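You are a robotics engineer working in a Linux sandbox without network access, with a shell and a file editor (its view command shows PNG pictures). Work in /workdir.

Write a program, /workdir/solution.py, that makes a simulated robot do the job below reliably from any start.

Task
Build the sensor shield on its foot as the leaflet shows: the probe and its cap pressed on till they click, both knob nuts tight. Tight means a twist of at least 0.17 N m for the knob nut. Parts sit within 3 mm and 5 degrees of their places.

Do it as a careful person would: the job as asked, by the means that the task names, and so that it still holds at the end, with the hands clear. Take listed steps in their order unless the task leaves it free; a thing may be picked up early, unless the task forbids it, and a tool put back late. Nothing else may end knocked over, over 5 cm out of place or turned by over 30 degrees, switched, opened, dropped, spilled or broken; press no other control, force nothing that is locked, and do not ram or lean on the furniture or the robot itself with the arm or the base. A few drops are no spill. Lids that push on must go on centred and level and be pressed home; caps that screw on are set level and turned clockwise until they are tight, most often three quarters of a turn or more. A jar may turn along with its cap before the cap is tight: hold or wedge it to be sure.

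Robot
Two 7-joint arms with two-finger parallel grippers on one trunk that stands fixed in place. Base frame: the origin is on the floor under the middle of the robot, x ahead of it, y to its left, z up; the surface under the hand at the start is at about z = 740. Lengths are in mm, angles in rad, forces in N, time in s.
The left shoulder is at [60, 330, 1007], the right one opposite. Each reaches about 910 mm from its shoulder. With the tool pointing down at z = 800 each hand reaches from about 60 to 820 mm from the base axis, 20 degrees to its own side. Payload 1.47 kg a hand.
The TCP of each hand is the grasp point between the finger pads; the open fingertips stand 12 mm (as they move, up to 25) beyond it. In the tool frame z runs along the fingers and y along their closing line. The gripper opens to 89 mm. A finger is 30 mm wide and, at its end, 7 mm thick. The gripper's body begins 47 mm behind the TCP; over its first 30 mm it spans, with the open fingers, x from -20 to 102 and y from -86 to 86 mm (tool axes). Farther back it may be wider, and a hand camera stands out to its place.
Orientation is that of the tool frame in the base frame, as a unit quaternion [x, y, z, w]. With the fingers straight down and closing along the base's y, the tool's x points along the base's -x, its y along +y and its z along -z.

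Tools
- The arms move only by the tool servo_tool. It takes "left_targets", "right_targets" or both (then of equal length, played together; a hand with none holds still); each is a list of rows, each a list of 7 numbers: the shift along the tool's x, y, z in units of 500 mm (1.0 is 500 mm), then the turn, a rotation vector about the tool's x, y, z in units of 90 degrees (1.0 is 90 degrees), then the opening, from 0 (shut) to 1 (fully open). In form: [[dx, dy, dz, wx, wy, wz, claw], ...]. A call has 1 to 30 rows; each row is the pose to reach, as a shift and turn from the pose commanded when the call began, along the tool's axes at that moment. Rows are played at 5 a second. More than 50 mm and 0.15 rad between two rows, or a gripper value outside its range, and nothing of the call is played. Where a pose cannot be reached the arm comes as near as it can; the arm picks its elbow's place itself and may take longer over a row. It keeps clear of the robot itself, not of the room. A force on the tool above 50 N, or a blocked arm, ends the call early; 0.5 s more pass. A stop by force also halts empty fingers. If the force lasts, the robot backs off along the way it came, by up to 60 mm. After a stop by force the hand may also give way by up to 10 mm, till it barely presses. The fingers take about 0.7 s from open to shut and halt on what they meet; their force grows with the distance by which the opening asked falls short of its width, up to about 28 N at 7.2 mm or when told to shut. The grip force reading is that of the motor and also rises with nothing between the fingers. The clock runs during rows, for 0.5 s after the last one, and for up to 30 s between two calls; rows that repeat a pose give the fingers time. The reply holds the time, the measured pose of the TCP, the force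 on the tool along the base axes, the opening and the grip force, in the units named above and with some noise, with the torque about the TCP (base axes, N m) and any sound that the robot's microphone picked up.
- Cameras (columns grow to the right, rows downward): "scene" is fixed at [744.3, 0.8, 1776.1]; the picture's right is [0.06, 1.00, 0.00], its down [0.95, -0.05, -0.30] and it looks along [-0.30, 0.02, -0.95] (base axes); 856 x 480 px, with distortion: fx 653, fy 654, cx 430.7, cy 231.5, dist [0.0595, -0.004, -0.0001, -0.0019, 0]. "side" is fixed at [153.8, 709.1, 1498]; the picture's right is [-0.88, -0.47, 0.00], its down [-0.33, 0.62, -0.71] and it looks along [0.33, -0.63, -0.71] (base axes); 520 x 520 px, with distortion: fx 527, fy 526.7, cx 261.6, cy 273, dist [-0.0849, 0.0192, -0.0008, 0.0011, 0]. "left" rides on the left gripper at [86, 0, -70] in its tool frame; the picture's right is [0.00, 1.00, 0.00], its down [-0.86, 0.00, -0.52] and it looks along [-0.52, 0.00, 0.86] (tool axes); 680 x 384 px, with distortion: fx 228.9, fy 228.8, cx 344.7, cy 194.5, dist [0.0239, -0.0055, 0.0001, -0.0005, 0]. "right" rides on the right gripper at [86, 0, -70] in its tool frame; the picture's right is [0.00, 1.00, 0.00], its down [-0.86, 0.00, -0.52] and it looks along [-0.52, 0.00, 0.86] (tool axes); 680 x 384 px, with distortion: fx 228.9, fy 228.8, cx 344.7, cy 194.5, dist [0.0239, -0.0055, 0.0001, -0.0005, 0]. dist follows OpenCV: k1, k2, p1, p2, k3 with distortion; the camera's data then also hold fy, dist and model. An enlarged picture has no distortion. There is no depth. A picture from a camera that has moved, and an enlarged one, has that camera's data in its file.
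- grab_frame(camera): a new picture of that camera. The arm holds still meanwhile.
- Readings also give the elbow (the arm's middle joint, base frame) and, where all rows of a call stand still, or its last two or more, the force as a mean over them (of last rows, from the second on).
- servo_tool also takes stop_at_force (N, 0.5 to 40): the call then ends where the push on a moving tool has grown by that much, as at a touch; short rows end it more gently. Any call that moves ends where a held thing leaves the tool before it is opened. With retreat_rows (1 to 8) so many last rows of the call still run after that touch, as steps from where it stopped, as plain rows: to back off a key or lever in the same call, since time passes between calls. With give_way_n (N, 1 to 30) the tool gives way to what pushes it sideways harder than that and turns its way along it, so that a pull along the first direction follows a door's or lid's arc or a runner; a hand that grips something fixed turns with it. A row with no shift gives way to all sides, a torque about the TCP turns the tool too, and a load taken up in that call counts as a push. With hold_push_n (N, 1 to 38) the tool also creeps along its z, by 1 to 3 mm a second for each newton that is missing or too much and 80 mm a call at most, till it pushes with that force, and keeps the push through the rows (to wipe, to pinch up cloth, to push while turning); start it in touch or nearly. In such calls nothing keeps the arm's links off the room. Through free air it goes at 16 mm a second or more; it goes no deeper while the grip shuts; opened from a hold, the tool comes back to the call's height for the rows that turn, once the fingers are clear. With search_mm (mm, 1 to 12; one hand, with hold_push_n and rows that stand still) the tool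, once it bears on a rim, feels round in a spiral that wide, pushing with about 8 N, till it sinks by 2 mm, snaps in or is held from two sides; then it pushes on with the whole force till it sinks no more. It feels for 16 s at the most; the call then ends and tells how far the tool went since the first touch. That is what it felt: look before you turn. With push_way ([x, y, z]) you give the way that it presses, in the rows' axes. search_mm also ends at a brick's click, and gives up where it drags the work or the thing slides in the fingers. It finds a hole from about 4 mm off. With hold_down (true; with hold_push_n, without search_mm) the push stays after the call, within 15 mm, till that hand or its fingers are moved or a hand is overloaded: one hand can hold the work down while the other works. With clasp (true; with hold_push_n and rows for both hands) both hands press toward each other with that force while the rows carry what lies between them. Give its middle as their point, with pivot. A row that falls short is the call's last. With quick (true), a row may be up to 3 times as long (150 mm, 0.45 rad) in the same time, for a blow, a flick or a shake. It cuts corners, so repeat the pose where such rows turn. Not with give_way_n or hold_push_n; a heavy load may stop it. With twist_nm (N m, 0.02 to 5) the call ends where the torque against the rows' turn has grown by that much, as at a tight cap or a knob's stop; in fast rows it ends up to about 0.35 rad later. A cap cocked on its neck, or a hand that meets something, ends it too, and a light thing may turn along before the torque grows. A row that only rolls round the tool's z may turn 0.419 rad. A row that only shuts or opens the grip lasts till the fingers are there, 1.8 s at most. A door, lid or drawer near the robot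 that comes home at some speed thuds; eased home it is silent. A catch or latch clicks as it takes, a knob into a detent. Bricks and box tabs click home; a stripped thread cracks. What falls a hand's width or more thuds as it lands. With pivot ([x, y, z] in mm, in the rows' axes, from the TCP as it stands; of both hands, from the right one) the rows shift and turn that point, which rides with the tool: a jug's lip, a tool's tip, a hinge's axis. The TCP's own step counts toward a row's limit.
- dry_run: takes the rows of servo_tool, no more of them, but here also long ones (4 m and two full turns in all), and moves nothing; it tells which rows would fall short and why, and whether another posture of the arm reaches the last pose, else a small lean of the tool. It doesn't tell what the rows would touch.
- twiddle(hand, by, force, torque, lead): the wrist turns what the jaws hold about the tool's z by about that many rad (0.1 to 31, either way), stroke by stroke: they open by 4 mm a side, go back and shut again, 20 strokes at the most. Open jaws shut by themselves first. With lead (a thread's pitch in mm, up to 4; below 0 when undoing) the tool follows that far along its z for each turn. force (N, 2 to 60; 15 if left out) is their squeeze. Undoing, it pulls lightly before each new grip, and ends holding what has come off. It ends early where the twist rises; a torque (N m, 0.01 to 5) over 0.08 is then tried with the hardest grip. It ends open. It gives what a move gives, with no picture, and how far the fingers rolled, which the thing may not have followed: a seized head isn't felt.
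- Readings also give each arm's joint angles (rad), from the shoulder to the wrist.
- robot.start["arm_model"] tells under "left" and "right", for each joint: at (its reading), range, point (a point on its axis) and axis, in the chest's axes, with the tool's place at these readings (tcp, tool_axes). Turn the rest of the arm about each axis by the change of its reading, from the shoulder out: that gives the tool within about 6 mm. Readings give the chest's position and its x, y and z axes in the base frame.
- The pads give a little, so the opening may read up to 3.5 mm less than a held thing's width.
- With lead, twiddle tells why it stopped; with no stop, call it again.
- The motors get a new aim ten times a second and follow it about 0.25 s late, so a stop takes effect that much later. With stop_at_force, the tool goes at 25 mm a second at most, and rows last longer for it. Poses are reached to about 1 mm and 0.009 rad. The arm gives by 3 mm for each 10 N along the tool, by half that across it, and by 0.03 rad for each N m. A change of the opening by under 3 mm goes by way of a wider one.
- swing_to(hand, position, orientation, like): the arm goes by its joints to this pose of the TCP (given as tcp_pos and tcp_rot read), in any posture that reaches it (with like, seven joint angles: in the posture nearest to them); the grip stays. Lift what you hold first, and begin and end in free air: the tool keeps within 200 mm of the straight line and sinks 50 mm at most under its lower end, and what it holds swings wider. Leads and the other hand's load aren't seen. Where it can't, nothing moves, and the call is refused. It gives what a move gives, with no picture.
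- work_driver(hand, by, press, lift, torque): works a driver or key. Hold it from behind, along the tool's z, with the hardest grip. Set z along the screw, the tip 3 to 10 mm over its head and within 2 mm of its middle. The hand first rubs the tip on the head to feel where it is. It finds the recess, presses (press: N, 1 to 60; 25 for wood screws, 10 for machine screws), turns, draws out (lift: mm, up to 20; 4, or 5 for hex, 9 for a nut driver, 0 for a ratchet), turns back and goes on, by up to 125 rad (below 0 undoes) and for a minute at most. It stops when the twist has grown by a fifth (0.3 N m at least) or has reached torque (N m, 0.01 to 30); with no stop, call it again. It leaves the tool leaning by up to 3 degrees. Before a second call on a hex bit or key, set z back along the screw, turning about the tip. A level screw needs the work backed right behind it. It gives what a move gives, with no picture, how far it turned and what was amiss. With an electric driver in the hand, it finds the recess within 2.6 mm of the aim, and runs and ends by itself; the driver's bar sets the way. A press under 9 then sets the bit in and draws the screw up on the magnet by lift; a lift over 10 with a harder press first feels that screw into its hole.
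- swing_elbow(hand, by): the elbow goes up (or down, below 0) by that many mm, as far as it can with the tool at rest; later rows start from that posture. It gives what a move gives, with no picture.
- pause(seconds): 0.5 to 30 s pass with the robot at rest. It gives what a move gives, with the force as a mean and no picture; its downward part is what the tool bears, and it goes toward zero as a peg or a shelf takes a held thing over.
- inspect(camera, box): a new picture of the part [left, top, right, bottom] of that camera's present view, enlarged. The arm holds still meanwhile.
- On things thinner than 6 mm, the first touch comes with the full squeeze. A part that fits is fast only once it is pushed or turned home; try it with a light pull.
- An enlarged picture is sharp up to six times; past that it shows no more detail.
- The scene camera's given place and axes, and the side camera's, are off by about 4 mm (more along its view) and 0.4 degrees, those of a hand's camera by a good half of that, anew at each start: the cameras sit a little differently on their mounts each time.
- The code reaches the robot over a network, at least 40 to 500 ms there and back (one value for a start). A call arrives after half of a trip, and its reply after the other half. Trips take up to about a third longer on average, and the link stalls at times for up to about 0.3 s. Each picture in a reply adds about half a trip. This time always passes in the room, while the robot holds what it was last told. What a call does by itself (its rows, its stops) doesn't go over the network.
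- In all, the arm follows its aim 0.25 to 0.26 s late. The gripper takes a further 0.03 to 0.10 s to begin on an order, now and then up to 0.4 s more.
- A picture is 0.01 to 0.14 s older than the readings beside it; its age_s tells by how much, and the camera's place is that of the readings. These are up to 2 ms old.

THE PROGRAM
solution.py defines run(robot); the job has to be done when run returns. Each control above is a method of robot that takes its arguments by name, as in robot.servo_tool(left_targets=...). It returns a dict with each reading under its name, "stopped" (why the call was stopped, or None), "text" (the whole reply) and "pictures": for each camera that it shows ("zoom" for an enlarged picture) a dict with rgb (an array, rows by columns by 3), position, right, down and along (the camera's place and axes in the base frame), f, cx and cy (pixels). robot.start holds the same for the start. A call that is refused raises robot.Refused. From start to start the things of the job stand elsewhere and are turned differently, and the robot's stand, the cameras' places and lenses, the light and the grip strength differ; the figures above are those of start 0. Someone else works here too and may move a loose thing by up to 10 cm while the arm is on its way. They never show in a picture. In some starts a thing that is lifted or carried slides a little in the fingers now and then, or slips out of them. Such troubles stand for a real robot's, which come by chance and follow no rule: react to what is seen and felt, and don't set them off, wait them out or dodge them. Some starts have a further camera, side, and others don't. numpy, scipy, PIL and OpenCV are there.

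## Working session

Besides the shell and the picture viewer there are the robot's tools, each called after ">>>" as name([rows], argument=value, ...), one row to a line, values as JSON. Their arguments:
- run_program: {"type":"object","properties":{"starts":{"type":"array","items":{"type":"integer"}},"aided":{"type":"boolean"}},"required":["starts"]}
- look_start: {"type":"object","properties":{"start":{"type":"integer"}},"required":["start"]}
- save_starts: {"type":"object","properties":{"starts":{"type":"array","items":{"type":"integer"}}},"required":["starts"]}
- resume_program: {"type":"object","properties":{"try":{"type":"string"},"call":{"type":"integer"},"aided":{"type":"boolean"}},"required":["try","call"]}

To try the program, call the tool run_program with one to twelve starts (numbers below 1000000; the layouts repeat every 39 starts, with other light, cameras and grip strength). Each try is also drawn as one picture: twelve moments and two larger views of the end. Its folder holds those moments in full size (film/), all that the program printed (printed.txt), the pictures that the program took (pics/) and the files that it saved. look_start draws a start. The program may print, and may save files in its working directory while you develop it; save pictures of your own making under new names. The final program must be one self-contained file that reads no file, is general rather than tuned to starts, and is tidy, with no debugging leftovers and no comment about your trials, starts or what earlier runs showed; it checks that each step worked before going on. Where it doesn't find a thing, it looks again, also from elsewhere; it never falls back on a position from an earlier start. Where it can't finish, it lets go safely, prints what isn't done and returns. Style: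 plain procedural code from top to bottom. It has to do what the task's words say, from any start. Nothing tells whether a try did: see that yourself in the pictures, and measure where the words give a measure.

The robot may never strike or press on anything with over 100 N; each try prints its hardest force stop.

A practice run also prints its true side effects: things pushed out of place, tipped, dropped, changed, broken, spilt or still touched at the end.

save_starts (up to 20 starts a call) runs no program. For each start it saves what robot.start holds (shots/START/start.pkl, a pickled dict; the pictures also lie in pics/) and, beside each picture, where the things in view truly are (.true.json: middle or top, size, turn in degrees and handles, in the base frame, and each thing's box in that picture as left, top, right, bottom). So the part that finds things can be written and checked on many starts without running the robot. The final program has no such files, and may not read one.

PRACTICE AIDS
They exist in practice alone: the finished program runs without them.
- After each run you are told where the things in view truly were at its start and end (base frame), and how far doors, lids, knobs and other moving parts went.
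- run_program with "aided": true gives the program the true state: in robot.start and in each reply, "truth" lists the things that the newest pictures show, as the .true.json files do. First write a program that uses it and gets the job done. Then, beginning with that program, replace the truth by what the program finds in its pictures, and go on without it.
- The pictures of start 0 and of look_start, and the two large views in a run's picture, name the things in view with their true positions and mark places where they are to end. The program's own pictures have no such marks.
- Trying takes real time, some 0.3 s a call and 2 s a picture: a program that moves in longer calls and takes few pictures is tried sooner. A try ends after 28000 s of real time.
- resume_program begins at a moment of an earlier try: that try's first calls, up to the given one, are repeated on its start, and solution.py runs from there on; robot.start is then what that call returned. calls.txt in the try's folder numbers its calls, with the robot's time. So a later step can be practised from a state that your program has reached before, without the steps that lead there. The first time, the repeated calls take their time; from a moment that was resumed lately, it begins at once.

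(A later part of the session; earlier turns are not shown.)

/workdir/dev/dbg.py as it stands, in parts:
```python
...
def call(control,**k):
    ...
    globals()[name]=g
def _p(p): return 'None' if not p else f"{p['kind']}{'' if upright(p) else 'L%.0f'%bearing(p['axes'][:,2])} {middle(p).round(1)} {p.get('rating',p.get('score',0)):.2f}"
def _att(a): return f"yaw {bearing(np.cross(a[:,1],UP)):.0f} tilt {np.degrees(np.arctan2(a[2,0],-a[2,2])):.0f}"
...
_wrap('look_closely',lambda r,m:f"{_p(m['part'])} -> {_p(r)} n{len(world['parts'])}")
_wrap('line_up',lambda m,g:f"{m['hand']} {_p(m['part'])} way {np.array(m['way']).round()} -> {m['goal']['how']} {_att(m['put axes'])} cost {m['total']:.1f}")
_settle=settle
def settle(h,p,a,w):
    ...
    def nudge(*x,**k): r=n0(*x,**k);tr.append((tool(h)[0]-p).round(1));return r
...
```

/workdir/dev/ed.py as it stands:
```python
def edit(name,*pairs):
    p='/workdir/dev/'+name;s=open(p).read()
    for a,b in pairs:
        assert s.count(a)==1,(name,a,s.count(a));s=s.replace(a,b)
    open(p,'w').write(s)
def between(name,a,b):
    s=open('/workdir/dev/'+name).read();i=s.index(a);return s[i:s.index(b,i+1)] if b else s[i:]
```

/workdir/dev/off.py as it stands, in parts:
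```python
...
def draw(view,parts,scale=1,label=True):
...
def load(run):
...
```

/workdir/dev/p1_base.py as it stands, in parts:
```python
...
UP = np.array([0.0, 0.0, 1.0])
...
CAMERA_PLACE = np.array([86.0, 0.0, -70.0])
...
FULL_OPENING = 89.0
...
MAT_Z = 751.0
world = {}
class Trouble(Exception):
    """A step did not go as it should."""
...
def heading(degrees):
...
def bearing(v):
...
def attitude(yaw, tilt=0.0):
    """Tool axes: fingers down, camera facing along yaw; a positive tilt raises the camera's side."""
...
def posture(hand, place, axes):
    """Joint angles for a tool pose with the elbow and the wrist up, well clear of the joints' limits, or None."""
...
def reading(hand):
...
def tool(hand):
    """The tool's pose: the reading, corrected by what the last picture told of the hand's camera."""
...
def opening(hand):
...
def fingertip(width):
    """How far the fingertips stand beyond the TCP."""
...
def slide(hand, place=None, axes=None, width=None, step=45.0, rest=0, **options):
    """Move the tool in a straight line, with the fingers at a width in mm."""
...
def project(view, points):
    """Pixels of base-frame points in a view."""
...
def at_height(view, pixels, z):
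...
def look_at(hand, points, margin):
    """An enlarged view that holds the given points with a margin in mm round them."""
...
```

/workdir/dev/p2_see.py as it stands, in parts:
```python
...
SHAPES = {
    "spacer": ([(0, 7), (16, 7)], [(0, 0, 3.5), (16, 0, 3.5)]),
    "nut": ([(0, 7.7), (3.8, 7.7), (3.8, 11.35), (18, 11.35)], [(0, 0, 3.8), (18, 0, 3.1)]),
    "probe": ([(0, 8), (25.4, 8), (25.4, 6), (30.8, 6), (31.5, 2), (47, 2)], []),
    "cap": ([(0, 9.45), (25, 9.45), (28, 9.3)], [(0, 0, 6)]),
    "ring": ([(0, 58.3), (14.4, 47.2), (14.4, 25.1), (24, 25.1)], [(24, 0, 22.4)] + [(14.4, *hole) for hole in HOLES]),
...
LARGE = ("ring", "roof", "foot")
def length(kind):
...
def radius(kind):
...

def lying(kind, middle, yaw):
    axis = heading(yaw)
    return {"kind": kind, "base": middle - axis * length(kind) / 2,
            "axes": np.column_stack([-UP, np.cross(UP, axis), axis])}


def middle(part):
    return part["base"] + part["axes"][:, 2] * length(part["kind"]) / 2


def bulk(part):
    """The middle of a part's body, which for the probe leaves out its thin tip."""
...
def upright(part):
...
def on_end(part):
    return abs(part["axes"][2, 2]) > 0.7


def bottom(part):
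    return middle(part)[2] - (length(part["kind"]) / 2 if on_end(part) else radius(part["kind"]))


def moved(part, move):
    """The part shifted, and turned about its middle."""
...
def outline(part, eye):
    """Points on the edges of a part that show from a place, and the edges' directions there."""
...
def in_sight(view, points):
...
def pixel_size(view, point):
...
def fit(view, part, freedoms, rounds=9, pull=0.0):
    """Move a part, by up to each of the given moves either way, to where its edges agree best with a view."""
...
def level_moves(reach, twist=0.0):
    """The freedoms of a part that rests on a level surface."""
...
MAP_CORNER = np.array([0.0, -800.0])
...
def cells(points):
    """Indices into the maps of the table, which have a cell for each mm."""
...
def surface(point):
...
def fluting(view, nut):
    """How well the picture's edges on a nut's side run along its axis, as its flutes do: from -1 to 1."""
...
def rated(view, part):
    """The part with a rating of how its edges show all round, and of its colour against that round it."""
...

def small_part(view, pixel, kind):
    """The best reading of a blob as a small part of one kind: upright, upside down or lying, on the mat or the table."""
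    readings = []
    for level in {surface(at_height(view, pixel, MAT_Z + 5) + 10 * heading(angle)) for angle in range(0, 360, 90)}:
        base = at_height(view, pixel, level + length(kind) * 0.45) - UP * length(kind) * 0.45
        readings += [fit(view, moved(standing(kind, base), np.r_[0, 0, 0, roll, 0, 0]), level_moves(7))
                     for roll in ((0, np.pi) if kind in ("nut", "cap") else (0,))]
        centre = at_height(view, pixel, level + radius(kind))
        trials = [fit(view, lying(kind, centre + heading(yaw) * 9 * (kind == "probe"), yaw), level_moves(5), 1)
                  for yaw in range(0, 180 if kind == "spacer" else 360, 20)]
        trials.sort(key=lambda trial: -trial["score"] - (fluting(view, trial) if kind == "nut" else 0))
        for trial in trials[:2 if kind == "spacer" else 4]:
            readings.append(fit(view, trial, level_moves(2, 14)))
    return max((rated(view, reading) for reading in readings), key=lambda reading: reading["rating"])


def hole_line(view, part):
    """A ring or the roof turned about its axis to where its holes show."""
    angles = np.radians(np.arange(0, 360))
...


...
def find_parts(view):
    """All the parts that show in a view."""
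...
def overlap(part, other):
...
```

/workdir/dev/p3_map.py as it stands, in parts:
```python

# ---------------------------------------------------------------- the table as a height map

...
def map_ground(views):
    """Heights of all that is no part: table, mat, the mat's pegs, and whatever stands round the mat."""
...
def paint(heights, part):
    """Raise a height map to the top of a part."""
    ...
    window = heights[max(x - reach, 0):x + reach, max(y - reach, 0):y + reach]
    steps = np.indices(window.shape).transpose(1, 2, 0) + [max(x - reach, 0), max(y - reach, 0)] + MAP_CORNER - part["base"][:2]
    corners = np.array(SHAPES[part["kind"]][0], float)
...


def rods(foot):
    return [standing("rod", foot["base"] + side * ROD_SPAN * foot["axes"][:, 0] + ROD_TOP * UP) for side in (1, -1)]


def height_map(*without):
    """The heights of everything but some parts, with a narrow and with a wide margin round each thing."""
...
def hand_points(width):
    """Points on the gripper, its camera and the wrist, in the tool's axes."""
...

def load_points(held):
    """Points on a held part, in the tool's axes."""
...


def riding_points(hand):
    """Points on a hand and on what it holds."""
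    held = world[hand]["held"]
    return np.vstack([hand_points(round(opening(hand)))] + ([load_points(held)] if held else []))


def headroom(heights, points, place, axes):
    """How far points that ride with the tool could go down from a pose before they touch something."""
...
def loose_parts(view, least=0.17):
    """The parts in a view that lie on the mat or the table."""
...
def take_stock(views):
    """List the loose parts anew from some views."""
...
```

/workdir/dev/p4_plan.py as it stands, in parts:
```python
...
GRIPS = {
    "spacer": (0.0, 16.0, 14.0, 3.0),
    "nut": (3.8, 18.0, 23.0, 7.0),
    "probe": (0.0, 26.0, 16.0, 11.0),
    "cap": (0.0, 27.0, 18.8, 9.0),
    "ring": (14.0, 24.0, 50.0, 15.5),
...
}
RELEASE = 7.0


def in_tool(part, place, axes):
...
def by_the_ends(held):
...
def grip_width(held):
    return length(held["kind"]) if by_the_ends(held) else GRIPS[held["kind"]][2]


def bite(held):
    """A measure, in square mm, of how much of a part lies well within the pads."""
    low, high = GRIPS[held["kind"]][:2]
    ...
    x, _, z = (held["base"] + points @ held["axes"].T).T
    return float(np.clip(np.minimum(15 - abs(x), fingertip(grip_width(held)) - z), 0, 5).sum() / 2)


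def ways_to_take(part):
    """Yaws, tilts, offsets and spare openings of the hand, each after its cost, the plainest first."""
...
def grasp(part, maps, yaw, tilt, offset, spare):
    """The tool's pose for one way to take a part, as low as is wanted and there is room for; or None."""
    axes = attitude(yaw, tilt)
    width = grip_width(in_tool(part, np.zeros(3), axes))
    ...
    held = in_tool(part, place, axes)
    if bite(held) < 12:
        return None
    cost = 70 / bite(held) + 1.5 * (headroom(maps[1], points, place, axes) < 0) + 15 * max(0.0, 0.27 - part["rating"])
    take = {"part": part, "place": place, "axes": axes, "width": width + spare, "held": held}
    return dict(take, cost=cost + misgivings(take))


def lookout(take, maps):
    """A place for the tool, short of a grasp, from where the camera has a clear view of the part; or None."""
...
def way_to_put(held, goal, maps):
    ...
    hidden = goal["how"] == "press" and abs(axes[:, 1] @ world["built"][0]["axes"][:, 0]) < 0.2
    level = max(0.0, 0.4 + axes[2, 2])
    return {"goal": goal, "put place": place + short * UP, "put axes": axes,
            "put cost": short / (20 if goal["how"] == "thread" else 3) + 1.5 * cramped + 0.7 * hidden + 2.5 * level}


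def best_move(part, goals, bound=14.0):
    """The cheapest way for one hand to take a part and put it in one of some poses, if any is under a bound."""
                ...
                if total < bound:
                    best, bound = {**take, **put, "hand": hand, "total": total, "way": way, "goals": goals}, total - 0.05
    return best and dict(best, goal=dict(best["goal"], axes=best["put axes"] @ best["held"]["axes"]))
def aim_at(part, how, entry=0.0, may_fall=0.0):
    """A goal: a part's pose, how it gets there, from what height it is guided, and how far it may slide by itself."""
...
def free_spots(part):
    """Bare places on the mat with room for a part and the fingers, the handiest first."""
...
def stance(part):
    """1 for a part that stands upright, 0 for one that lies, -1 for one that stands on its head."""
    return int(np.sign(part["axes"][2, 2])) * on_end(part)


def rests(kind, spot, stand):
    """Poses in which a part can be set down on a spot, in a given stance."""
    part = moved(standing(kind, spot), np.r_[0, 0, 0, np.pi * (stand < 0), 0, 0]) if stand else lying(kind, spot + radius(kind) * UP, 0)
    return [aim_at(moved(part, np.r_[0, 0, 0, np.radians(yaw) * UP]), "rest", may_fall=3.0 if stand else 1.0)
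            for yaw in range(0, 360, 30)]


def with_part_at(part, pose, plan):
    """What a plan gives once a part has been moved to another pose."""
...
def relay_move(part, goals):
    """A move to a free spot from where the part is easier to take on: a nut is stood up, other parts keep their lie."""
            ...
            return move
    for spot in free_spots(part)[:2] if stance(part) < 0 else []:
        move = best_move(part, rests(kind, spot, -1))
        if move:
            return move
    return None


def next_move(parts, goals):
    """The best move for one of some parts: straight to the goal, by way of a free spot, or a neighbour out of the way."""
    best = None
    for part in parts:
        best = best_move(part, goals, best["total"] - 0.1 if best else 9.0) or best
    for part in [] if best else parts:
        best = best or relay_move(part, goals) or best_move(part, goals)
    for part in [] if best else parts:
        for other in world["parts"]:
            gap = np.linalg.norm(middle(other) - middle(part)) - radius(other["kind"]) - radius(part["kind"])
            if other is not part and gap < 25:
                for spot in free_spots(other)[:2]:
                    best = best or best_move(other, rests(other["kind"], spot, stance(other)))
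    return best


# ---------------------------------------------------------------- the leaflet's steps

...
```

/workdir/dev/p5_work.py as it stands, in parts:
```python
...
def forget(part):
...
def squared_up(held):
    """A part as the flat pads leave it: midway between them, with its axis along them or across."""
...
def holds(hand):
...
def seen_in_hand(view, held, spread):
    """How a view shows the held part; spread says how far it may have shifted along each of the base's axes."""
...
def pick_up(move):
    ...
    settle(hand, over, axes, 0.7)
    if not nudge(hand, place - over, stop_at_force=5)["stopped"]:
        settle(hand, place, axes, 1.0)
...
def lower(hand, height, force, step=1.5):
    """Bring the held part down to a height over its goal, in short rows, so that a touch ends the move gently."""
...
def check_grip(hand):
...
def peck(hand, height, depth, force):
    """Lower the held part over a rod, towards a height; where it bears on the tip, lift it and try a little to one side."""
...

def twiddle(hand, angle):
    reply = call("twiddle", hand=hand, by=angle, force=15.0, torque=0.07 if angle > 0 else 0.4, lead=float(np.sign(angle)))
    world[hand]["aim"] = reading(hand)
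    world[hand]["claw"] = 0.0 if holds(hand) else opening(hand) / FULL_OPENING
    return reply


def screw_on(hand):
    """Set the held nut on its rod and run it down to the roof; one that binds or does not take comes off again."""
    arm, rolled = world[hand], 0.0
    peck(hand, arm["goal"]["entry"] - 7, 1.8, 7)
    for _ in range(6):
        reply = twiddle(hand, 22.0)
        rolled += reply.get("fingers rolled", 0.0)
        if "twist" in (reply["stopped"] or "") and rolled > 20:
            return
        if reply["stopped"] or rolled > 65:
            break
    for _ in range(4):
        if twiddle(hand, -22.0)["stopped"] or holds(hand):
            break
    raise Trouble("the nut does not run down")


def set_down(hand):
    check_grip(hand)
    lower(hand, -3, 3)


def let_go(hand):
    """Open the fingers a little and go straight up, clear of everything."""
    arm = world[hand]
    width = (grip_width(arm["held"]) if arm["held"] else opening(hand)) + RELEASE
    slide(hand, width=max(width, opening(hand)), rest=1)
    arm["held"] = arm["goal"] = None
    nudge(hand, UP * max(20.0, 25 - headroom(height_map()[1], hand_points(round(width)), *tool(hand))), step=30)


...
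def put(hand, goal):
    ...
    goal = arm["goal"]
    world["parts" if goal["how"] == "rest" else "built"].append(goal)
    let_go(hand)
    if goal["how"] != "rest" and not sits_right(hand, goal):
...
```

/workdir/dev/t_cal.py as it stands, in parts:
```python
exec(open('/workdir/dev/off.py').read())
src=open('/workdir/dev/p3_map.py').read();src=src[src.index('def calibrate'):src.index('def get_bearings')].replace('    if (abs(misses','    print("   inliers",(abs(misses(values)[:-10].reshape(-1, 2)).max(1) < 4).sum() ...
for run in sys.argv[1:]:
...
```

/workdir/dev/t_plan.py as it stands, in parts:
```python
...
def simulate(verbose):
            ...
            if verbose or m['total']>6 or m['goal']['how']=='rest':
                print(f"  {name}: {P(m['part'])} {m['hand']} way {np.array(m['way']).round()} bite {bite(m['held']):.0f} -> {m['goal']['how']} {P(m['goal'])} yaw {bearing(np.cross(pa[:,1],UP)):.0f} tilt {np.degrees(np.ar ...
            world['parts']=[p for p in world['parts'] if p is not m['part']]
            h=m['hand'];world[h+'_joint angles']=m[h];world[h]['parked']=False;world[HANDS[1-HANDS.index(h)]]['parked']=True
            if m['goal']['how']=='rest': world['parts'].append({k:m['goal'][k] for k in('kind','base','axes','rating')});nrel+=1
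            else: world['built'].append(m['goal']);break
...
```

```bash
cd /workdir && grep -h -A6 "^line_up.*nutL" runs/020_*/o.txt runs/018_*/o.txt | grep "^line_up\|pick_up\|TROUBLE\|set_down\|left the\|>" | cut -c1-190 | head -40
```

```text
line_up t933 c552 v113 right nutL-122 [ 321.1 -368.6  751.4] 0.43 way [ 58. -20. -16.  10.] -> rest yaw -0 tilt 70 cost 6.7
pick_up t943 c557 v114 w 21.6 held [-18.6  -0.1  26.5]
   > swing<swing<cross_over [948.9, 560] [ 476.2 -235.2  870.8] F [0.0, 0.5, 0.1] T [0.01, 0.0, -0.02] w 0.0 stopped: the held thing left the tool {}
line_up t898 c607 v112 right nutL-79 [ 537.3 -304.1  751.4] 0.33 way [-79.  45.   6.  10.] -> rest yaw -30 tilt -45 cost 8.5
pick_up t907 c613 v113 w 21.3 held [ 5.6  0.1 31.8]
   > swing<swing<cross_over [909.4, 615] [ 542.8 -322.2  890.6] F [0.5, 0.2, 0.3] T [-0.02, 0.01, 0.03] w 0.0 stopped: the held thing left the tool {}
line_up t1185 c676 v123 right nutL1 [ 739.2 -182.1  751.4] 0.34 way [181.   0.   0.  10.] -> rest yaw -180 tilt 0 cost 1.2
pick_up t1197 c684 v124 w 21.2 held [-11.6   0.   15.8]
   > lower<set_down<put [1203.6, 688] [573.3 -55.  778. ] F [0.5, 0.2, 0.1] T [-0.01, -0.02, -0.03] w 21.2 row 13: FORCE {}
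set_down t1204 c688 v124 off [ 0.6 -0.1  0. ] F [0.5, 0.2, 0.1] w 21.2
line_up t1210 c692 v125 right nutL0 [570.6 -55.1 762.4] 0.46 way [180. -20. -16.  10.] -> rest yaw -90 tilt 70 cost 6.4
pick_up t1220 c698 v126 w 21.3 held [-16.5  -0.1  25.6]
   > lower<set_down<put [1232.2, 703] [570.1 -73.2 776.5] F [-0.3, 0.0, 1.3] T [0.02, -0.01, 0.0] w 21.3 row 12: FORCE {}
set_down t1232 c703 v126 off [-0.   0.1  1.2] F [-0.3, 0.0, 1.3] w 21.3
line_up t1230 c725 v166 right nutL146 [ 684.1 -283.4  751.4] 0.18 way [236.   0.  -8.  10.] -> rest yaw -120 tilt 0 cost 10.6
 TROUBLE in pick_up [1236.1, 729] the nut is not between the fingers
look_closely t1304 c759 v178 nutL-180 [ 683.9 -284.3  751.3] 0.25 -> None n0
line_up t1154 c741 v149 right nutL177 [278.1 -16.3 751.4] 0.22 way [177.   0.   0.  10.] -> rest yaw 150 tilt 0 cost 1.9
pick_up t1161 c746 v150 w 21.3 held [11.  -0.2 14.6]
   > lower<set_down<put [1167.5, 750] [448.3 -24.6 777.2] F [0.1, -0.4, 0.0] T [0.0, -0.02, 0.01] w 21.3 row 13: FORCE {}
set_down t1168 c750 v150 off [ 0.1 -0.4  0.2] F [0.1, -0.4, 0.0] w 21.3
line_up t1177 c755 v151 right nutL150 [449.7 -25.2 762.4] 0.37 way [330. -20. -16.  10.] -> rest yaw -90 tilt 70 cost 6.1
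pick_up t1185 c761 v152 w 21.1 held [-15.9  -0.1  25.8]
   > lower<set_down<put [1193.2, 765] [450.4 -43.6 776.4] F [0.4, 0.0, 1.2] T [0.05, -0.02, -0.02] w 21.1 row 12: FORCE {}
set_down t1193 c765 v152 off [0.3 0.3 1.6] F [0.4, 0.0, 1.2] w 21.1
line_up t1271 c794 v152 right nutL171 [ 514.4 -306.8  751.4] 0.29 way [351. -10.  -2.  10.] -> rest yaw 0 tilt -10 cost 3.5
 TROUBLE in pick_up [1279.0, 798] the nut is not between the fingers
look_closely t1314 c806 v156 nutL-13 [ 511.6 -308.8  751.4] 0.30 -> None n1
look_closely t1347 c813 v160 nutL-13 [ 511.5 -308.5  751.4] 0.31 -> None n1
line_up t1407 c825 v166 right nutL-13 [ 509.6 -308.3  751.4] 0.30 way [-13.   0.  -4.  10.] -> rest yaw -0 tilt 0 cost 3.1
 TROUBLE in pick_up [1413.3, 830] the nut is not between the fingers
look_closely t1443 c839 v170 nutL-15 [ 510.8 -310.6  751.4] 0.30 -> nutL-15 [ 508.3 -309.9  751.4] 0.31 n1
line_up t1443 c839 v170 right nutL-15 [ 508.3 -309.9  751.4] 0.31 way [-15.   0.  -4.  10.] -> rest yaw 0 tilt 0 cost 3.1
 TROUBLE in pick_up [1450.3, 845] the nut is not between the fingers
look_closely t1479 c853 v174 nutL-18 [ 509.4 -312.7  751.4] 0.31 -> nutL161 [ 510.4 -312.9  751.4] 0.26 n1
line_up t1479 c853 v174 right nutL161 [ 510.4 -312.9  751.4] 0.26 way [341. -10.  -6.  10.] -> rest yaw -0 tilt -10 cost 2.7
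 TROUBLE in pick_up [1485.4, 858] the nut is not between the fingers
look_closely t1518 c869 v179 nutL-21 [ 508.1 -314.6  751.4] 0.32 -> None n1
look_closely t1535 c877 v182 nutL164 [ 510.8 -315.7  751.4] 0.30 -> nutL-19 [ 505.4 -313.3  751.4] 0.29 n1
line_up t1564 c882 v183 right nutL158 [ 508.9 -315.2  751.4] 0.23 way [338. -10.   0.  10.] -> rest yaw 0 tilt -10 cost 3.7
```

```bash
cd /workdir && grep -n "peck\|twiddle" runs/020_start12/o.txt | tail -8 | cut -c1-330; echo; grep -h -B1 "^peck" runs/020_*/o.txt | grep "screw_on" | cut -c1-150 | sed 's/.*screw_on//' ; python -c "import numpy;print(numpy.__version__)"
```

```text
270:peck t747 c517 v106 off [ 0.4 -0.3  1.7] F [0.2, -0.2, -0.9] w 15.8
284:peck t783 c544 v111 off [0.1 0.2 5.8] F [-2.3, -1.1, 2.7] w 22.8
285:   > twiddle<screw_on<put [851.0, 545] [479.8 106.6 900.3] F [-0.3, -0.2, -0.5] T [0.0, -0.04, 0.0] w 34.2  {'fingers rolled': 21.468, 'strokes': 8}
286:   > twiddle<screw_on<put [924.9, 546] [480.  107.  897.8] F [-0.3, -0.8, 0.5] T [-0.03, 0.02, -0.02] w 32.7 the twist at the wrist rose to the torque asked for {'fingers rolled': 16.755, 'strokes': 8}
308:   > lower<peck<screw_on [981.9, 587] [479.9  33.8 896.7] F [1.3, -0.5, 0.7] T [-0.01, -0.03, -0.13] w 21.9 row 7: FORCE {}
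309:peck t982 c587 v119 off [-0.2  0.   5.7] F [1.3, -0.5, 0.7] w 21.9
310:   > twiddle<screw_on<put [992.6, 588] [480.   33.7 896.7] F [-0.1, -1.1, 0.0] T [0.02, 0.0, 0.0] w 32.8 the twist at the wrist rose to the torque asked for {'fingers rolled': 0.035, 'strokes': 2}
311:   > twiddle<screw_on<put [1035.7, 589] [480.9  34.6 897.5] F [0.4, 0.1, 1.1] T [0.01, -0.01, 0.02] w 32.8 the twist at the wrist rose to the torque asked for {'fingers rolled': -7.33, 'strokes': 5}

 [981.9, 587] [479.9  33.8 896.7] F [1.3, -0.5, 0.7] T [-0.01, -0.03, -0.13] w 21.9 row 7: FORCE {}
 [860.4, 602] [429.5   7.8 897.8] F [1.0, 0.2, 0.6] T [-0.08, 0.06, 0.01] w 22.7 row 7: FORCE {}
 [1045.1, 641] [429.  -64.2 897.4] F [0.0, -0.6, 1.6] T [0.01, -0.04, -0.02] w 22.0 row 7: FORCE {}
 [807.0, 633] [529.4 157.9 897.7] F [0.5, 0.9, 1.9] T [-0.02, 0.05, 0.0] w 22.5 row 8: FORCE {}
 [1125.3, 577] [579.7   7.7 898.9] F [-0.1, -0.6, -0.1] T [0.01, -0.01, 0.0] w 21.3 row 7: FORCE {}
 [993.4, 606] [582.  -15.1 902.1] F [0.0, 0.6, 0.9] T [-0.02, 0.04, -0.03] w 21.2 row 7: FORCE {}
 [1154.2, 707] [530.  108.3 898.2] F [0.2, 0.1, 1.6] T [-0.03, 0.0, 0.0] w 22.8 row 7: FORCE {}
 [1337.0, 731] [530.1  35.4 896.9] F [-0.2, 0.1, 0.6] T [-0.02, -0.01, 0.02] w 22.8 row 7: FORCE {}
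 [908.0, 571] [528.8   5.9 898.1] F [-1.0, -0.9, 0.8] T [0.05, 0.02, 0.02] w 21.4 row 8: FORCE {}
 [1089.2, 601] [529.1 -66.4 897.5] F [-0.9, 0.4, 0.7] T [-0.01, -0.1, 0.0] w 22.0 row 7: FORCE {}
2.3.5
```

```bash
cd /workdir && grep -h "^screw_on" runs/020_*/o.txt | sed 's/.*off//' | cut -c1-20 | tr '\n' ' '; echo; grep -h -B3 "^screw_on" runs/020_*/o.txt | grep "^peck" | sed 's/.*off//' | cut -c1-20 | tr '\n' ' '; echo; grep -h "twiddle<" runs/020_*/o.txt | sed 's/.* w //' | cut -c1-110 | sed 's/the twist at the wrist rose to the torque asked for/TWIST/; s/fingers rolled//' | tr '\n' ';'; echo; grep -c "^come_over" runs/020_*/o.txt | tr '\n' ' '
```

```text
 [0.5 0.1 0.3] F [-0  [-0.3  0.1  0.7] F   [-0.2  0.8  1. ] F   [-1.4  0.6  0.1] F   [-1.3 -0.8  1. ] F   [-0.5  1.   0.6] F   [ 0.7 -1.5  0.2] F   [0.  0.8 3.8] F [-0  [ 0.2 -1.7  2.4] F   [0.4 1.  0.8] F [0.  [-0.9 -1.7 -0.8] F   [-0.6 -0.5  1.7] F   [-0.9 -1.5  1. ] F   [0.  0.2 0.7] F [0.  [-0.5 -0.9  0. ] F   [ 0.   0.7 -0.3] F   [-0.7  0.3  1.9] F   [ 0.1 -1.1  1.3] F   [-0.5  0.   2. ] F   [ 0.9 -1.3  1.1] F   [-0.5  1.5  1.1] F   [ 0.7 -0.3  1.7] F  
 [0.1 0.2 5.8] F [-2  [0.4 0.1 5.8] F [-2  [0.2 0.2 6.3] F [-2  [-0.1 -0.3  6.4] F   [ 0.1 -0.3  6.6] F   [ 0.3 -0.3  6.4] F   [0.1 0.3 6.2] F [-1  [-0.2 -0.3  6. ] F   [0.1 0.2 6.1] F [-1  [ 0.1 -0.6  6.7] F   [-0.3  0.6  6.1] F  
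34.2  {'': 21.468, 'strokes': 8};32.7 TWIST {'': 16.755, 'strokes': 8};32.8 TWIST {'': 0.035, 'strokes': 2};32.8 TWIST {'': -7.33, 'strokes': 5};32.5  {'': 21.118, 'strokes': 7};32.5 TWIST {'': 16.65, 'strokes': 8};34.8  {'': 19.373, 'strokes': 7};34.8 TWIST {'': 17.994, 'strokes': 8};34.7  {'': 17.628, 'strokes': 7};34.6  {'': 18.85, 'strokes': 7};33.9 TWIST {'': 1.501, 'strokes': 3};33.5  {'': 19.897, 'strokes': 7};32.7 TWIST {'': 18.012, 'strokes': 8};34.0  {'': 17.802, 'strokes': 7};33.7  {'': 18.85, 'strokes': 7};33.1 TWIST {'': 1.518, 'strokes': 3};33.5  {'': 18.85, 'strokes': 7};32.5  {'': 18.85, 'strokes': 7};32.7 TWIST {'': 0.663, 'strokes': 2};32.3  {'': 19.199, 'strokes': 7};32.3  {'': 18.675, 'strokes': 7};32.3 TWIST {'': 3.211, 'strokes': 4};34.7  {'': 19.373, 'strokes': 7};34.7 TWIST {'': 18.012, 'strokes': 8};32.4  {'': 18.675, 'strokes': 7};32.4  {'': 19.024, 'strokes': 7};32.4 TWIST {'': 0.314, 'strokes': 2};32.2  {'': 21.118, 'strokes': 7};32.8 TWIST {'': 16.668, 'strokes': 8};34.3  {'': 19.024, 'strokes': 7};34.3  {'': 18.85, 'strokes': 7};32.9 TWIST {'': 0.489, 'strokes': 2};32.4  {'': 18.675, 'strokes': 7};32.4  {'': 18.85, 'strokes': 7};32.4 TWIST {'': 0.82, 'strokes': 2};32.2  {'': 19.897, 'strokes': 7};32.6 TWIST {'': 17.558, 'strokes': 8};34.8  {'': 19.024, 'strokes': 7};34.8 TWIST {'': 18.012, 'strokes': 8};34.7  {'': 19.024, 'strokes': 7};34.4  {'': 18.675, 'strokes': 7};31.9 TWIST {'': 0.297, 'strokes': 2};32.3  {'': 21.118, 'strokes': 7};32.9 TWIST {'': 16.493, 'strokes': 8};34.9  {'': 17.279, 'strokes': 7};34.9  {'': 18.5, 'strokes': 7};34.0 TWIST {'': 2.356, 'strokes': 3};35.3  {'': 17.802, 'strokes': 7};35.3  {'': 18.85, 'strokes': 7};35.3 TWIST {'': 1.117, 'strokes': 3};34.9  {'': 19.897, 'strokes': 7};34.9 TWIST {'': 17.907, 'strokes': 8};32.4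  {'': 19.373, 'strokes': 7};32.5 TWIST {'': 18.012, 'strokes': 8};33.7  {'': 19.024, 'strokes': 7};32.5  {'': 18.85, 'strokes': 7};32.5 TWIST {'': 0.035, 'strokes': 2};
runs/020_start12/o.txt:0 runs/020_start26/o.txt:4 runs/020_start27/o.txt:4 runs/020_start28/o.txt:4 runs/020_start29/o.txt:4 runs/020_start30/o.txt:4 runs/020_start31/o.txt:4 runs/020_start32/o.txt:4 runs/020_start35/o.txt:0 runs/020_start38/o.txt:5 runs/020_start8/o.txt:5 runs/020_start9/o.txt:4 
```

```bash
cd /workdir && grep -h "twiddle<" runs/021_*/o.txt | sed 's/.* w [0-9.]* //; s/{.*//' | sort | uniq -c; mkdir -p bak && cp dev/p[1-5]_*.py bak/ && cat > /tmp/e1.py <<'EOF'
exec(open('/workdir/dev/ed.py').read())
edit('p2_see.py',
(between('p2_see.py','def lying(','def middle('),'''def tipped(kind, spot, yaw, lean):
    """A part that rests over a spot, with its axis tipped from the vertical towards yaw; at 90 degrees it lies."""
    part = {"kind": kind, "base": np.zeros(3), "axes": Rotation.from_euler("ZY", [yaw, lean], degrees=True).as_matrix()}
    return dict(part, base=spot - bulk(part) * [1, 1, 0] - bottom(part) * UP)


'''),
('''    return abs(part["axes"][2, 2]) > 0.7


def bottom(part):
    return middle(part)[2] - (length(part["kind"]) / 2 if on_end(part) else radius(part["kind"]))
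''','''    return abs(part["axes"][2, 2]) > 0.97


def bottom(part):
    rise, slope = part["axes"][2, 2], np.linalg.norm(part["axes"][:2, 2])
    return part["base"][2] + min(height * rise - across * slope for height, across in SHAPES[part["kind"]][0])


def rim_points(part):
    """Points round the corners of a part's profile."""
    circle = np.array([heading(angle) for angle in range(0, 360, 10)])
    points = np.vstack([circle * across + height * UP for height, across in SHAPES[part["kind"]][0]])
    return part["base"] + points @ part["axes"].T
'''),
(between('p2_see.py','def small_part(','def hole_line('),'''def seated(view, part, pixel, level):
    """A part moved so that it rests on a level and shows at a pixel."""
    return moved(part, np.r_[at_height(view, pixel, level + bulk(part)[2] - bottom(part)) - bulk(part), 0, 0, 0])


def tipped_guesses(view, pixel, kind, level, leans):
    """Rough readings of a blob as a part that lies or leans, the likeliest first."""
    guesses = [fit(view, seated(view, tipped(kind, np.zeros(3), yaw, lean), pixel, level), level_moves(5), 1)
               for lean in leans for yaw in range(0, 180 if kind == "spacer" and lean == 90 else 360, 20)]
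    return sorted(guesses, key=lambda guess: -guess["score"] - (fluting(view, guess) if kind == "nut" else 0))


def propped(view, guess, level):
    """A reading of a part that leans on something; having more freedom, it counts for less."""
    part = fit(view, guess, level_moves(2, 14) + [np.r_[0, 0, 0, 0.25 * guess["axes"][:, 1]]])
    part = rated(view, seated(view, part, project(view, bulk(part)), level))
    return dict(part, rating=0.8 * part["rating"])


def small_part(view, pixel, kind):
    """The best reading of a blob as a small part of one kind, on the mat or the table: on end, lying, or else leaning."""
    levels = {surface(at_height(view, pixel, MAT_Z + 5) + 10 * heading(angle)) for angle in range(0, 360, 90)}
    readings = []
    for level in levels:
        base = at_height(view, pixel, level + length(kind) * 0.45) - UP * length(kind) * 0.45
        readings += [rated(view, fit(view, tipped(kind, base, 0, lean), level_moves(7)))
                     for lean in ((0, 180) if kind in ("nut", "cap") else (0,))]
        readings += [rated(view, fit(view, guess, level_moves(2, 14)))
                     for guess in tipped_guesses(view, pixel, kind, level, (90,))[:2 if kind == "spacer" else 4]]
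    if pixel_size(view, at_height(view, pixel, MAT_Z)) < 0.5 and 0.06 < max(reading["rating"] for reading in readings) < 0.3:
        for level in levels:
            guesses = tipped_guesses(view, pixel, kind, level, (28, 62) if kind == "spacer" else (28, 62, 118, 152))
            readings += [propped(view, guess, level) for guess in guesses[:4]]
    return max(readings, key=lambda reading: reading["rating"])


'''))
edit('p3_map.py',
(between('p3_map.py','    steps = np.indices(window.shape)','def rods('),'''    corner = np.array([max(x - reach, 0), max(y - reach, 0)]) + MAP_CORNER
    if upright(part) and on_end(part):
        across = np.linalg.norm(np.indices(window.shape).transpose(1, 2, 0) + corner - part["base"][:2], axis=-1)
        heights, radii = np.array(SHAPES[part["kind"]][0], float)[::-1].T
        top = part["base"][2] + np.interp(across, np.maximum.accumulate(radii) + 1e-3 * np.arange(len(radii)), heights, right=-999)
    else:
        points = rim_points(part)
        hull = cv2.convexHull((points[:, :2] - corner)[:, ::-1].round().astype(np.int32))
        top = cv2.fillConvexPoly(np.zeros(window.shape), hull, points[:, 2].max())
    np.maximum(window, top, out=window, casting="unsafe")


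'''),
(between('p3_map.py','def load_points(','def riding_points('),''),
('[load_points(held)]','[rim_points(held)]'))
edit('p4_plan.py',
('''    return length(held["kind"]) if by_the_ends(held) else GRIPS[held["kind"]][2]
''','''    return held.get("felt width") or (length(held["kind"]) if by_the_ends(held) else GRIPS[held["kind"]][2])
'''),
('''def bite(held):
    """A measure, in square mm, of how much of a part lies well within the pads."""''','''def bite(held, beyond=0.0):
    """A measure, in square mm, of how much of a part's axis lies well within the pads, were they longer by so much."""'''),
('''    return float(np.clip(np.minimum(15 - abs(x), fingertip(grip_width(held)) - z), 0, 5).sum() / 2)
''','''    flutes = 2.5 * np.linalg.norm(held["axes"][:2, 2]) * (held["kind"] == "nut")
    return float(np.clip(np.minimum(15 - abs(x), fingertip(grip_width(held)) + beyond - flutes - z), 0, 5).sum() / 2)
'''),
('''    if bite(held) < 12:
        return None
    cost = 70 / bite(held) + 1.5 * (headroom(maps[1], points, place, axes) < 0) + 15 * max(0.0, 0.27 - part["rating"])
    take = {"part": part, "place": place, "axes": axes, "width": width + spare, "held": held}
''','''    pinch = bite(held) < 12
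    hold = bite(held, 7.5 * pinch)
    if hold < 12 or pinch and (tilt or part["kind"] in LARGE):
        return None
    cost = 70 / hold + PINCH_COST * pinch + 1.5 * (headroom(maps[1], points, place, axes) < 0) + 15 * max(0.0, 0.27 - part["rating"])
    take = {"part": part, "place": place - 2.5 * pinch * UP, "axes": axes, "width": width + spare, "held": held, "pinch": pinch}
'''),
('''    """The tool's pose for one way to take a part, as low as is wanted and there is room for; or None."""''',
'''    """The tool's pose for one way to take a part, as low as is wanted and there is room for; or None.
    Where the pads cannot get down to the part's middle, it is a pinch, for which they go down till they touch."""'''),
('RELEASE = 7.0\n','RELEASE = 7.0\nPINCH_COST = 14.0\n'),
('''    level = max(0.0, 0.4 + axes[2, 2])
    return {"goal": goal, "put place": place + short * UP, "put axes": axes,
            "put cost": short / (20 if goal["how"] == "thread" else 3) + 1.5 * cramped + 0.7 * hidden + 2.5 * level}
''','''    level = max(0.0, 0.4 + axes[2, 2])
    low_view = max(0.0, -0.28 - axes[2, 0]) * (goal["how"] != "rest")
    cost = short / (20 if goal["how"] == "thread" else 3) + 1.5 * cramped + 0.7 * hidden + 2.5 * level + 35 * low_view
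    return {"goal": goal, "put place": place + short * UP, "put axes": axes, "put cost": cost + goal.get("lean", 0) / 15}
'''),
('def best_move(part, goals, bound=14.0):','def best_move(part, goals, bound=PINCH_COST):'),
(', "total": total, "way": way, "goals": goals}',', "total": total, "goals": goals}'),
(between('p4_plan.py','def rests(','def with_part_at('),'''def rests(kind, spot, stand):
    """Poses in which a part can be let go on a spot to end in a given stance; a nut rights itself from a lean."""
    leans = (0, 12, 24) if kind == "nut" and stand > 0 else (0,)
    ends = {yaw: aim_at(tipped(kind, spot, yaw, 90 - 90 * stand), "rest", may_fall=3.0 if stand else 1.0) for yaw in range(0, 360, 30)}
    return [dict(end, **tipped(kind, spot, yaw, 90 - 90 * stand + lean), lean=lean, end=end) for lean in leans for yaw, end in ends.items()]


'''),
('''    for spot in free_spots(part)[:2] if stance(part) < 0 else []:
        move = best_move(part, rests(kind, spot, -1))
        if move:
            return move
    return None
''','''    for spot in free_spots(part)[:2] if stance(part) < 0 else []:
        move = best_move(part, rests(kind, spot, -1))
        if move:
            return move
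    return None


def move_aside(part, bound):
    """A move to a free spot on which the part stays as it is, or drops level from a lean."""
    moves = (best_move(part, rests(part["kind"], spot, stance(part)), bound) for spot in free_spots(part)[:2])
    return next(filter(None, moves), None)
'''),
('''    for spot in free_spots(part)[:2] if stance(part) < 0 else []:
        move = best_move(part, rests(kind, spot, -1))
        if move:
            return move
    return None
''','''    return move_aside(part, PINCH_COST) if stance(part) < 0 else None
'''),
('''    return int(np.sign(part["axes"][2, 2])) * on_end(part)''','''    return int(np.round(0.7 * part["axes"][2, 2]))'''),
(between('p4_plan.py','def next_move(','# ------'),'''def next_move(parts, goals):
    """The best move for one of some parts: straight to the goal, by way of a free spot, a neighbour aside, or a pinch."""
    best = None
    for part in parts:
        best = best_move(part, goals, best["total"] - 0.1 if best else 9.0) or best
    for part in parts:
        best = best or relay_move(part, goals) or best_move(part, goals)
    for part, other in itertools.product(parts, world["parts"]):
        gap = np.linalg.norm(middle(other) - middle(part)) - radius(other["kind"]) - radius(part["kind"])
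        if other is not part and gap < 25:
            best = best or move_aside(other, PINCH_COST)
    for part in parts:
        best = best or move_aside(part, 2.5 * PINCH_COST)
    return best


'''))
edit('p5_work.py',
(between('p5_work.py','    if not nudge(hand, place - over, stop_at_force=5)','# ----'),'''    if not nudge(hand, place - over, stop_at_force=4, step=2 if move["pinch"] else 45)["stopped"]:
        settle(hand, place, axes, 1.0)
    if tool(hand)[0][2] > place[2] + 2.5 + move["pinch"]:
        raise Trouble(f"the fingers met something on their way to the {part['kind']}")
    slide(hand, width=0)
    view = look_at(hand, outline(part, tool(hand)[0] + axes @ CAMERA_PLACE)[0], 6)
    forget(part)
    held = world[hand]["held"] = seen_in_hand(view, squared_up(in_tool(part, *tool(hand))), np.array([1.2, 1.2, 0.2]))
    askew = not holds(hand) and 0.45 * grip_width(held) < opening(hand) < move["width"] - 1
    if askew:
        held["felt width"] = opening(hand) + 0.5
    if holds(hand) and nudge(hand, 20 * UP, **{"stop_at_force": 12} if askew else {})["stopped"]:
        world[hand]["held"] = None
    if not holds(hand):
        raise Trouble(f"the {part['kind']} is not between the fingers")
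    if askew and move["goal"]["how"] != "rest":
        raise Trouble(f"the {part['kind']} sits askew between the fingers")


'''),
(between('p5_work.py','def twiddle(','def let_go('),'''def twiddle(hand, angle):
    """Turn a nut on its rod, stroke by stroke; gives how far the fingers rolled, and what stopped them."""
    reply = call("twiddle", hand=hand, by=angle, force=15.0, torque=0.07 if angle > 0 else 0.4, lead=float(np.sign(angle)))
    world[hand]["aim"] = reading(hand)
    world[hand]["claw"] = 0.0 if holds(hand) else opening(hand) / FULL_OPENING
    return reply.get("fingers rolled", 0.0), reply["stopped"] or ""


def run_down(hand):
    """Spin a nut down its rod; tells whether it came to bear after about as many turns as the free thread has."""
    rolled = 0.0
    for _ in range(6):
        more, stop = twiddle(hand, 22.0)
        rolled += more
        if "twist" in stop and rolled > 30:
            return True
        if "nothing" in stop or rolled > 65:
            break
    return False


def screw_on(hand):
    """Set the held nut on its rod and run it down to the roof; one that binds or does not take comes off again."""
    peck(hand, world[hand]["goal"]["entry"] - 7, 1.8, 7)
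    if not run_down(hand):
        for _ in range(6):
            if "nothing" in twiddle(hand, -22.0)[1] or holds(hand):
                raise Trouble("the nut does not run down")
        run_down(hand)


def set_down(hand):
    check_grip(hand)
    lower(hand, -6, 3)


'''),
('''    world["parts" if goal["how"] == "rest" else "built"].append(goal)
''','''    world["parts" if goal["how"] == "rest" else "built"].append(goal.get("end", goal))
'''))
edit('dbg.py',(""" way {np.array(m['way']).round()} -> {m['goal']['how']}""",""" take {_att(m['axes'])} bite {bite(m['held']):.0f}{' PINCH'*m['pinch']} -> {m['goal']['how']} {m['goal'].get('lean','')}"""),
("""{'' if upright(p) else 'L%.0f'%bearing(p['axes'][:,2])}""","""{'' if p['axes'][2,2]>.97 else 'L%.0f'%bearing(p['axes'][:,2])}{'' if abs(p['axes'][2,2])<.05 or p['axes'][2,2]>.97 else '/%.0f'%np.degrees(np.arccos(p['axes'][2,2].clip(-1,1)))}"""))
edit('t_plan.py',(""" way {np.array(m['way']).round()} bite""",""" take {bearing(np.cross(m['axes'][:,1],UP)):.0f}/{np.degrees(np.arctan2(m['axes'][2,0],-m['axes'][2,2])):.0f}{' PINCH'*m['pinch']} lean {m['goal'].get('lean')} bite"""),
("""{k:m['goal'][k] for k in('kind','base','axes','rating')}""","""m['goal']['end']"""))
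EOF
python /tmp/e1.py && grep -n "lying(\|load_points" dev/p*.py; cat > dev/t17.py <<'EOF'
# re-read close views: python dev/t17.py RUN:i,j
exec(open('/workdir/dev/off.py').read())
ims=[]
for a in sys.argv[1:]:
    run,sel=a.split(':');V=load('runs/'+run)
    for i in map(int,sel.split(',')):
        v=V[i];t=time.time();ps=[p for p in find_parts(v)]
        print(run,i,f'{time.time()-t:.1f}s',[(p['kind'],bulk(p).round(1),round(bearing(p['axes'][:,2])),round(np.degrees(np.arccos(p['axes'][2,2].clip(-1,1)))),round(p['rating'],2)) for p in ps])
        im=draw(v,ps,1,True);ims.append(cv2.resize(im,(630,356),interpolation=cv2.INTER_AREA))
ims+=[ims[0]*0]*(-len(ims)%2)
cv2.imwrite('m.png',np.vstack([np.hstack(ims[i:i+2]) for i in range(0,len(ims),2)]))
EOF
python dev/t17.py 020_start35:135,166,178,197
```

```text
      3  
      9 it has come off its thread and is still held 
      1 it turns too hard, or the strokes slip, at about 0.38 N m 
      2 the grip shut on nothing 
      6 the jaws are shut, and hold nothing 
      3 the twist at the wrist rose to the torque asked for 
020_start35 135 2.6s [('nut', array([ 680.8, -283.8,  751.8]), 4, 41, 0.31)]
020_start35 166 1.1s [('nut', array([ 679.3, -281.5,  751.8]), 0, 41, 0.37)]
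020_start35 178 1.0s [('nut', array([ 680.9, -283.1,  751.4]), 10, 25, 0.42)]
020_start35 197 0.9s [('nut', array([ 681.2, -285.7,  751.4]), 12, 24, 0.41)]
```

View /workdir/m.png

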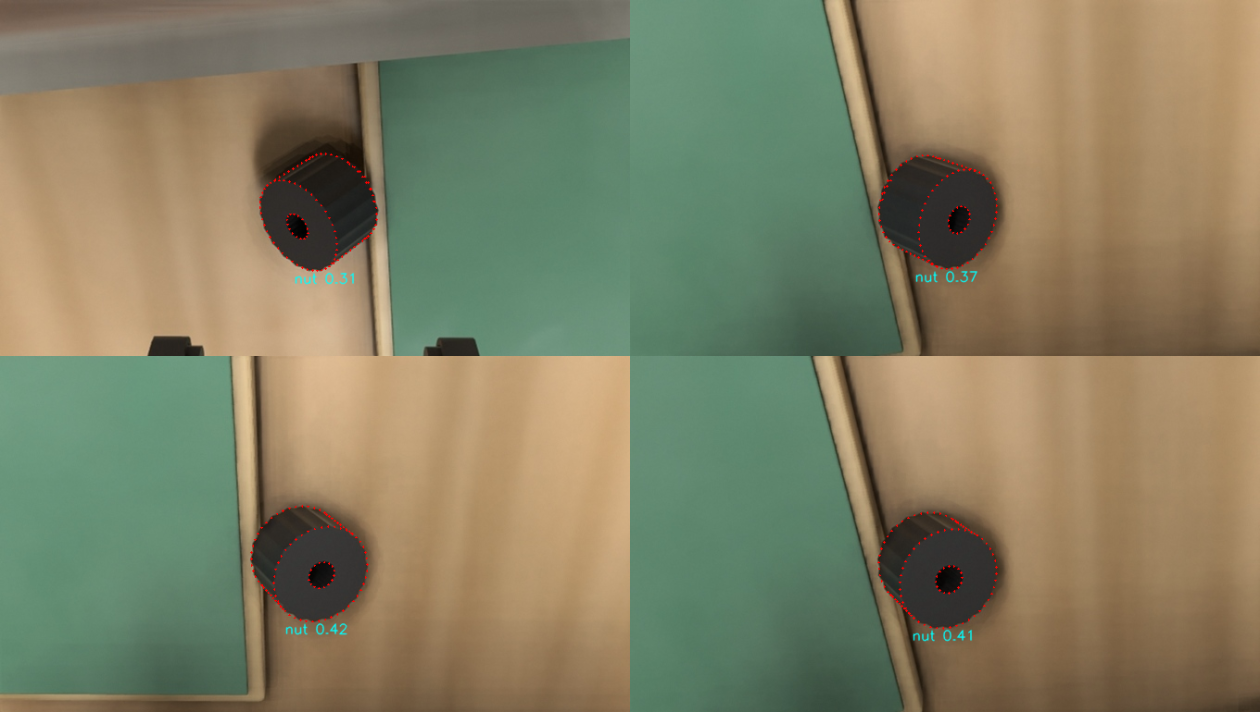

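```bash
cd /workdir && python - <<'EOF'
exec(open('/workdir/dev/ed.py').read())
edit('p2_see.py',('(28, 62) if kind == "spacer" else (28, 62, 118, 152)','(25, 46, 68, 115, 150)[:3 if kind == "spacer" else 5]'))
EOF
cat > /tmp/t.py <<'EOF'
exec(open('/workdir/dev/off.py').read())
n=0
for run in sys.argv[1:]:
    V=load(run)
    for i,v in enumerate(V[:175]):
        if v['tag']in('look_closely','overview_and_details'):
            n+=1;world['built']=v['built']
            for p in loose_parts(v,.15):
                a=abs(p['axes'][2,2])
                if .05<a<.97: print(run[5:],i,v['tag'][:6],p['kind'],bulk(p).round(),round(np.degrees(np.arccos(p['axes'][2,2]))),round(p['rating'],2),'was',[(q['kind'],round(q['axes'][2,2],1),round(q['rating'],2)) for q in v['known'] if overlap(p,q)],flush=True)
print(n)
EOF
(timeout 560 python /tmp/t.py runs/020_start{8,9,12,26,27,30,31,38} > /tmp/a.txt 2>&1 &) ; timeout 550 python dev/t_plan.py 0 runs/018_start24 runs/018_start6 runs/020_start30 runs/020_start26 runs/019_start19 2>&1 | cut -c1-200; cat /tmp/a.txt
```

```text
runs/018_start24 19
  the probe: probeL178 [324. -17.] left take -2/-10 lean None bite 53 -> press probe [529.  70.] yaw -165 tilt 80 short 0 cost 7.0 0.7s
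  a knob nut: nutL-40 [ 371. -347.] right take 140/0 lean 24 bite 15 -> rest nut [ 500. -135.] yaw 120 tilt 66 short 0 cost 11.6 1.8s
([('a spacer of level 5', ['spacerL90 [ 640. -338.]'])], 1) 83s
runs/018_start6 19
  a spacer of level 5: spacerL54 [ 289. -144.] right take -126/0 PINCH lean 0 bite 0 -> rest spacerL30 [ 445. -135.] yaw -150 tilt -0 short 0 cost 16.2 53.1s
([], 1) 100s
runs/020_start30 19
  a spacer of level 5: spacerL2 [728. -94.] right take -178/0 lean None bite 32 -> thread spacer [580. 158.] yaw 150 tilt 90 short 3 cost 6.5 1.7s
  a spacer of level 5: spacerL23 [ 741. -239.] right take 113/10 lean 0 bite 25 -> rest spacerL0 [ 545. -120.] yaw 90 tilt 10 short 0 cost 8.3 11.2s
  a knob nut: nutL-180 [ 743. -183.] right take 0/-10 lean 12 bite 62 -> rest nut [570. -55.] yaw -90 tilt 68 short 2 cost 6.4 6.4s
  a knob nut: nutL-77 [ 537. -303.] right take 103/0 lean 24 bite 65 -> rest nut [550. -80.] yaw 120 tilt 66 short 0 cost 4.8 3.3s
([], 3) 88s
runs/020_start26 19
([], 0) 61s
runs/019_start19 19
  the probe: probeL180 [227.  74.] right take -0/-10 lean None bite 53 -> press probe [431. 121.] yaw -165 tilt 80 short 0 cost 8.1 0.4s
  a spacer of level 5: spacerL0 [ 243. -120.] left take 0/10 lean 0 bite 35 -> rest spacerL0 [ 395. -130.] yaw -0 tilt 10 short 0 cost 3.8 6.6s
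  a spacer of level 5: spacerL1 [584. -79.] left take 1/-10 lean 0 bite 50 -> rest spacerL-0 [ 470. -160.] yaw 0 tilt -10 short 0 cost 2.7 4.9s
([], 2) 49s
020_start9 115 look_c nut [ 330. -421.  751.] 21 0.16 was [('nut', np.float64(1.0), 0.5)]
020_start12 33 look_c cap [355. 107. 767.] 28 0.16 was []
020_start12 137 overvi cap [351. 112. 769.] 148 0.15 was []
020_start30 116 look_c nut [ 534. -290.  751.] 25 0.29 was [('nut', np.float64(1.0), 0.36)]
197
```

```bash
cd /workdir && cat > /tmp/t.py <<'EOF'
exec(open('/workdir/dev/off.py').read())
run='runs/018_start24';V=load(run);sv=[v for v in V if v['tag']=='overview'][:6];world['built']=world['built'][:1];map_ground(sv);take_stock(sv)
p=[p for p in world['parts'] if p['kind']=='spacer' and not on_end(p)][0];print(middle(p),bearing(p['axes'][:,2]),p['rating'])
maps=height_map(p);print(maps[0][cells(np.array([[640,y,0] for y in range(-352,-324)]))])
for c,*w in ways_to_take(p):
    t=grasp(p,maps,*w)
    if t: lo=lookout(t,maps);print(np.round(w),t['place'],round(c+t['cost'],1),bite(t['held'],7.5).__round__(),lo,posture('right',t['place'],t['axes']) is not None)
for yaw in (90,270):
  for off in (12,14,16,18):
    a=attitude(yaw);pl=np.array([640,-338+off,752+25.1]);P=hand_points(19)@a.T+pl;h=P[:,2]-maps[0][cells(P)];print(yaw,off,h.min(),hand_points(19)[h.argmin()],posture('right',pl,a) is not None)
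print([ (i,v['tag']) for i,v in enumerate(V) if i>100 and in_sight(v,middle(p)[None])[0] and pixel_size(v,middle(p))<.6])
EOF
python /tmp/t.py
```

```text
[ 639.91 -338.28  747.  ] 90.2 0.20584067585305788
[828. 828. 828. 828. 828. 828. 828. 828. 828. 828. 828. 740. 740. 740. 740. 740. 740. 740. 740. 740. 740. 751. 751. 751. 751. 751. 751. 751.]
90 12 -28.899999999999977 [ 13.  -35.5 -22. ] True
90 14 -28.899999999999977 [ 13.  -39.5 -22. ] True
90 16 -5.899999999999977 [ 17.25 -54.   -45.  ] True
90 18 -5.899999999999977 [ 23. -54. -45.] True
270 12 -28.899999999999977 [-13.   35.5 -22. ] True
270 14 -28.899999999999977 [-13.   39.5 -22. ] True
270 16 -5.899999999999977 [-23.   -48.32 -45.  ] True
270 18 -5.899999999999977 [-23.   -48.32 -45.  ] True
[(102, 'overview_and_details'), (112, 'overview_and_details')]
```

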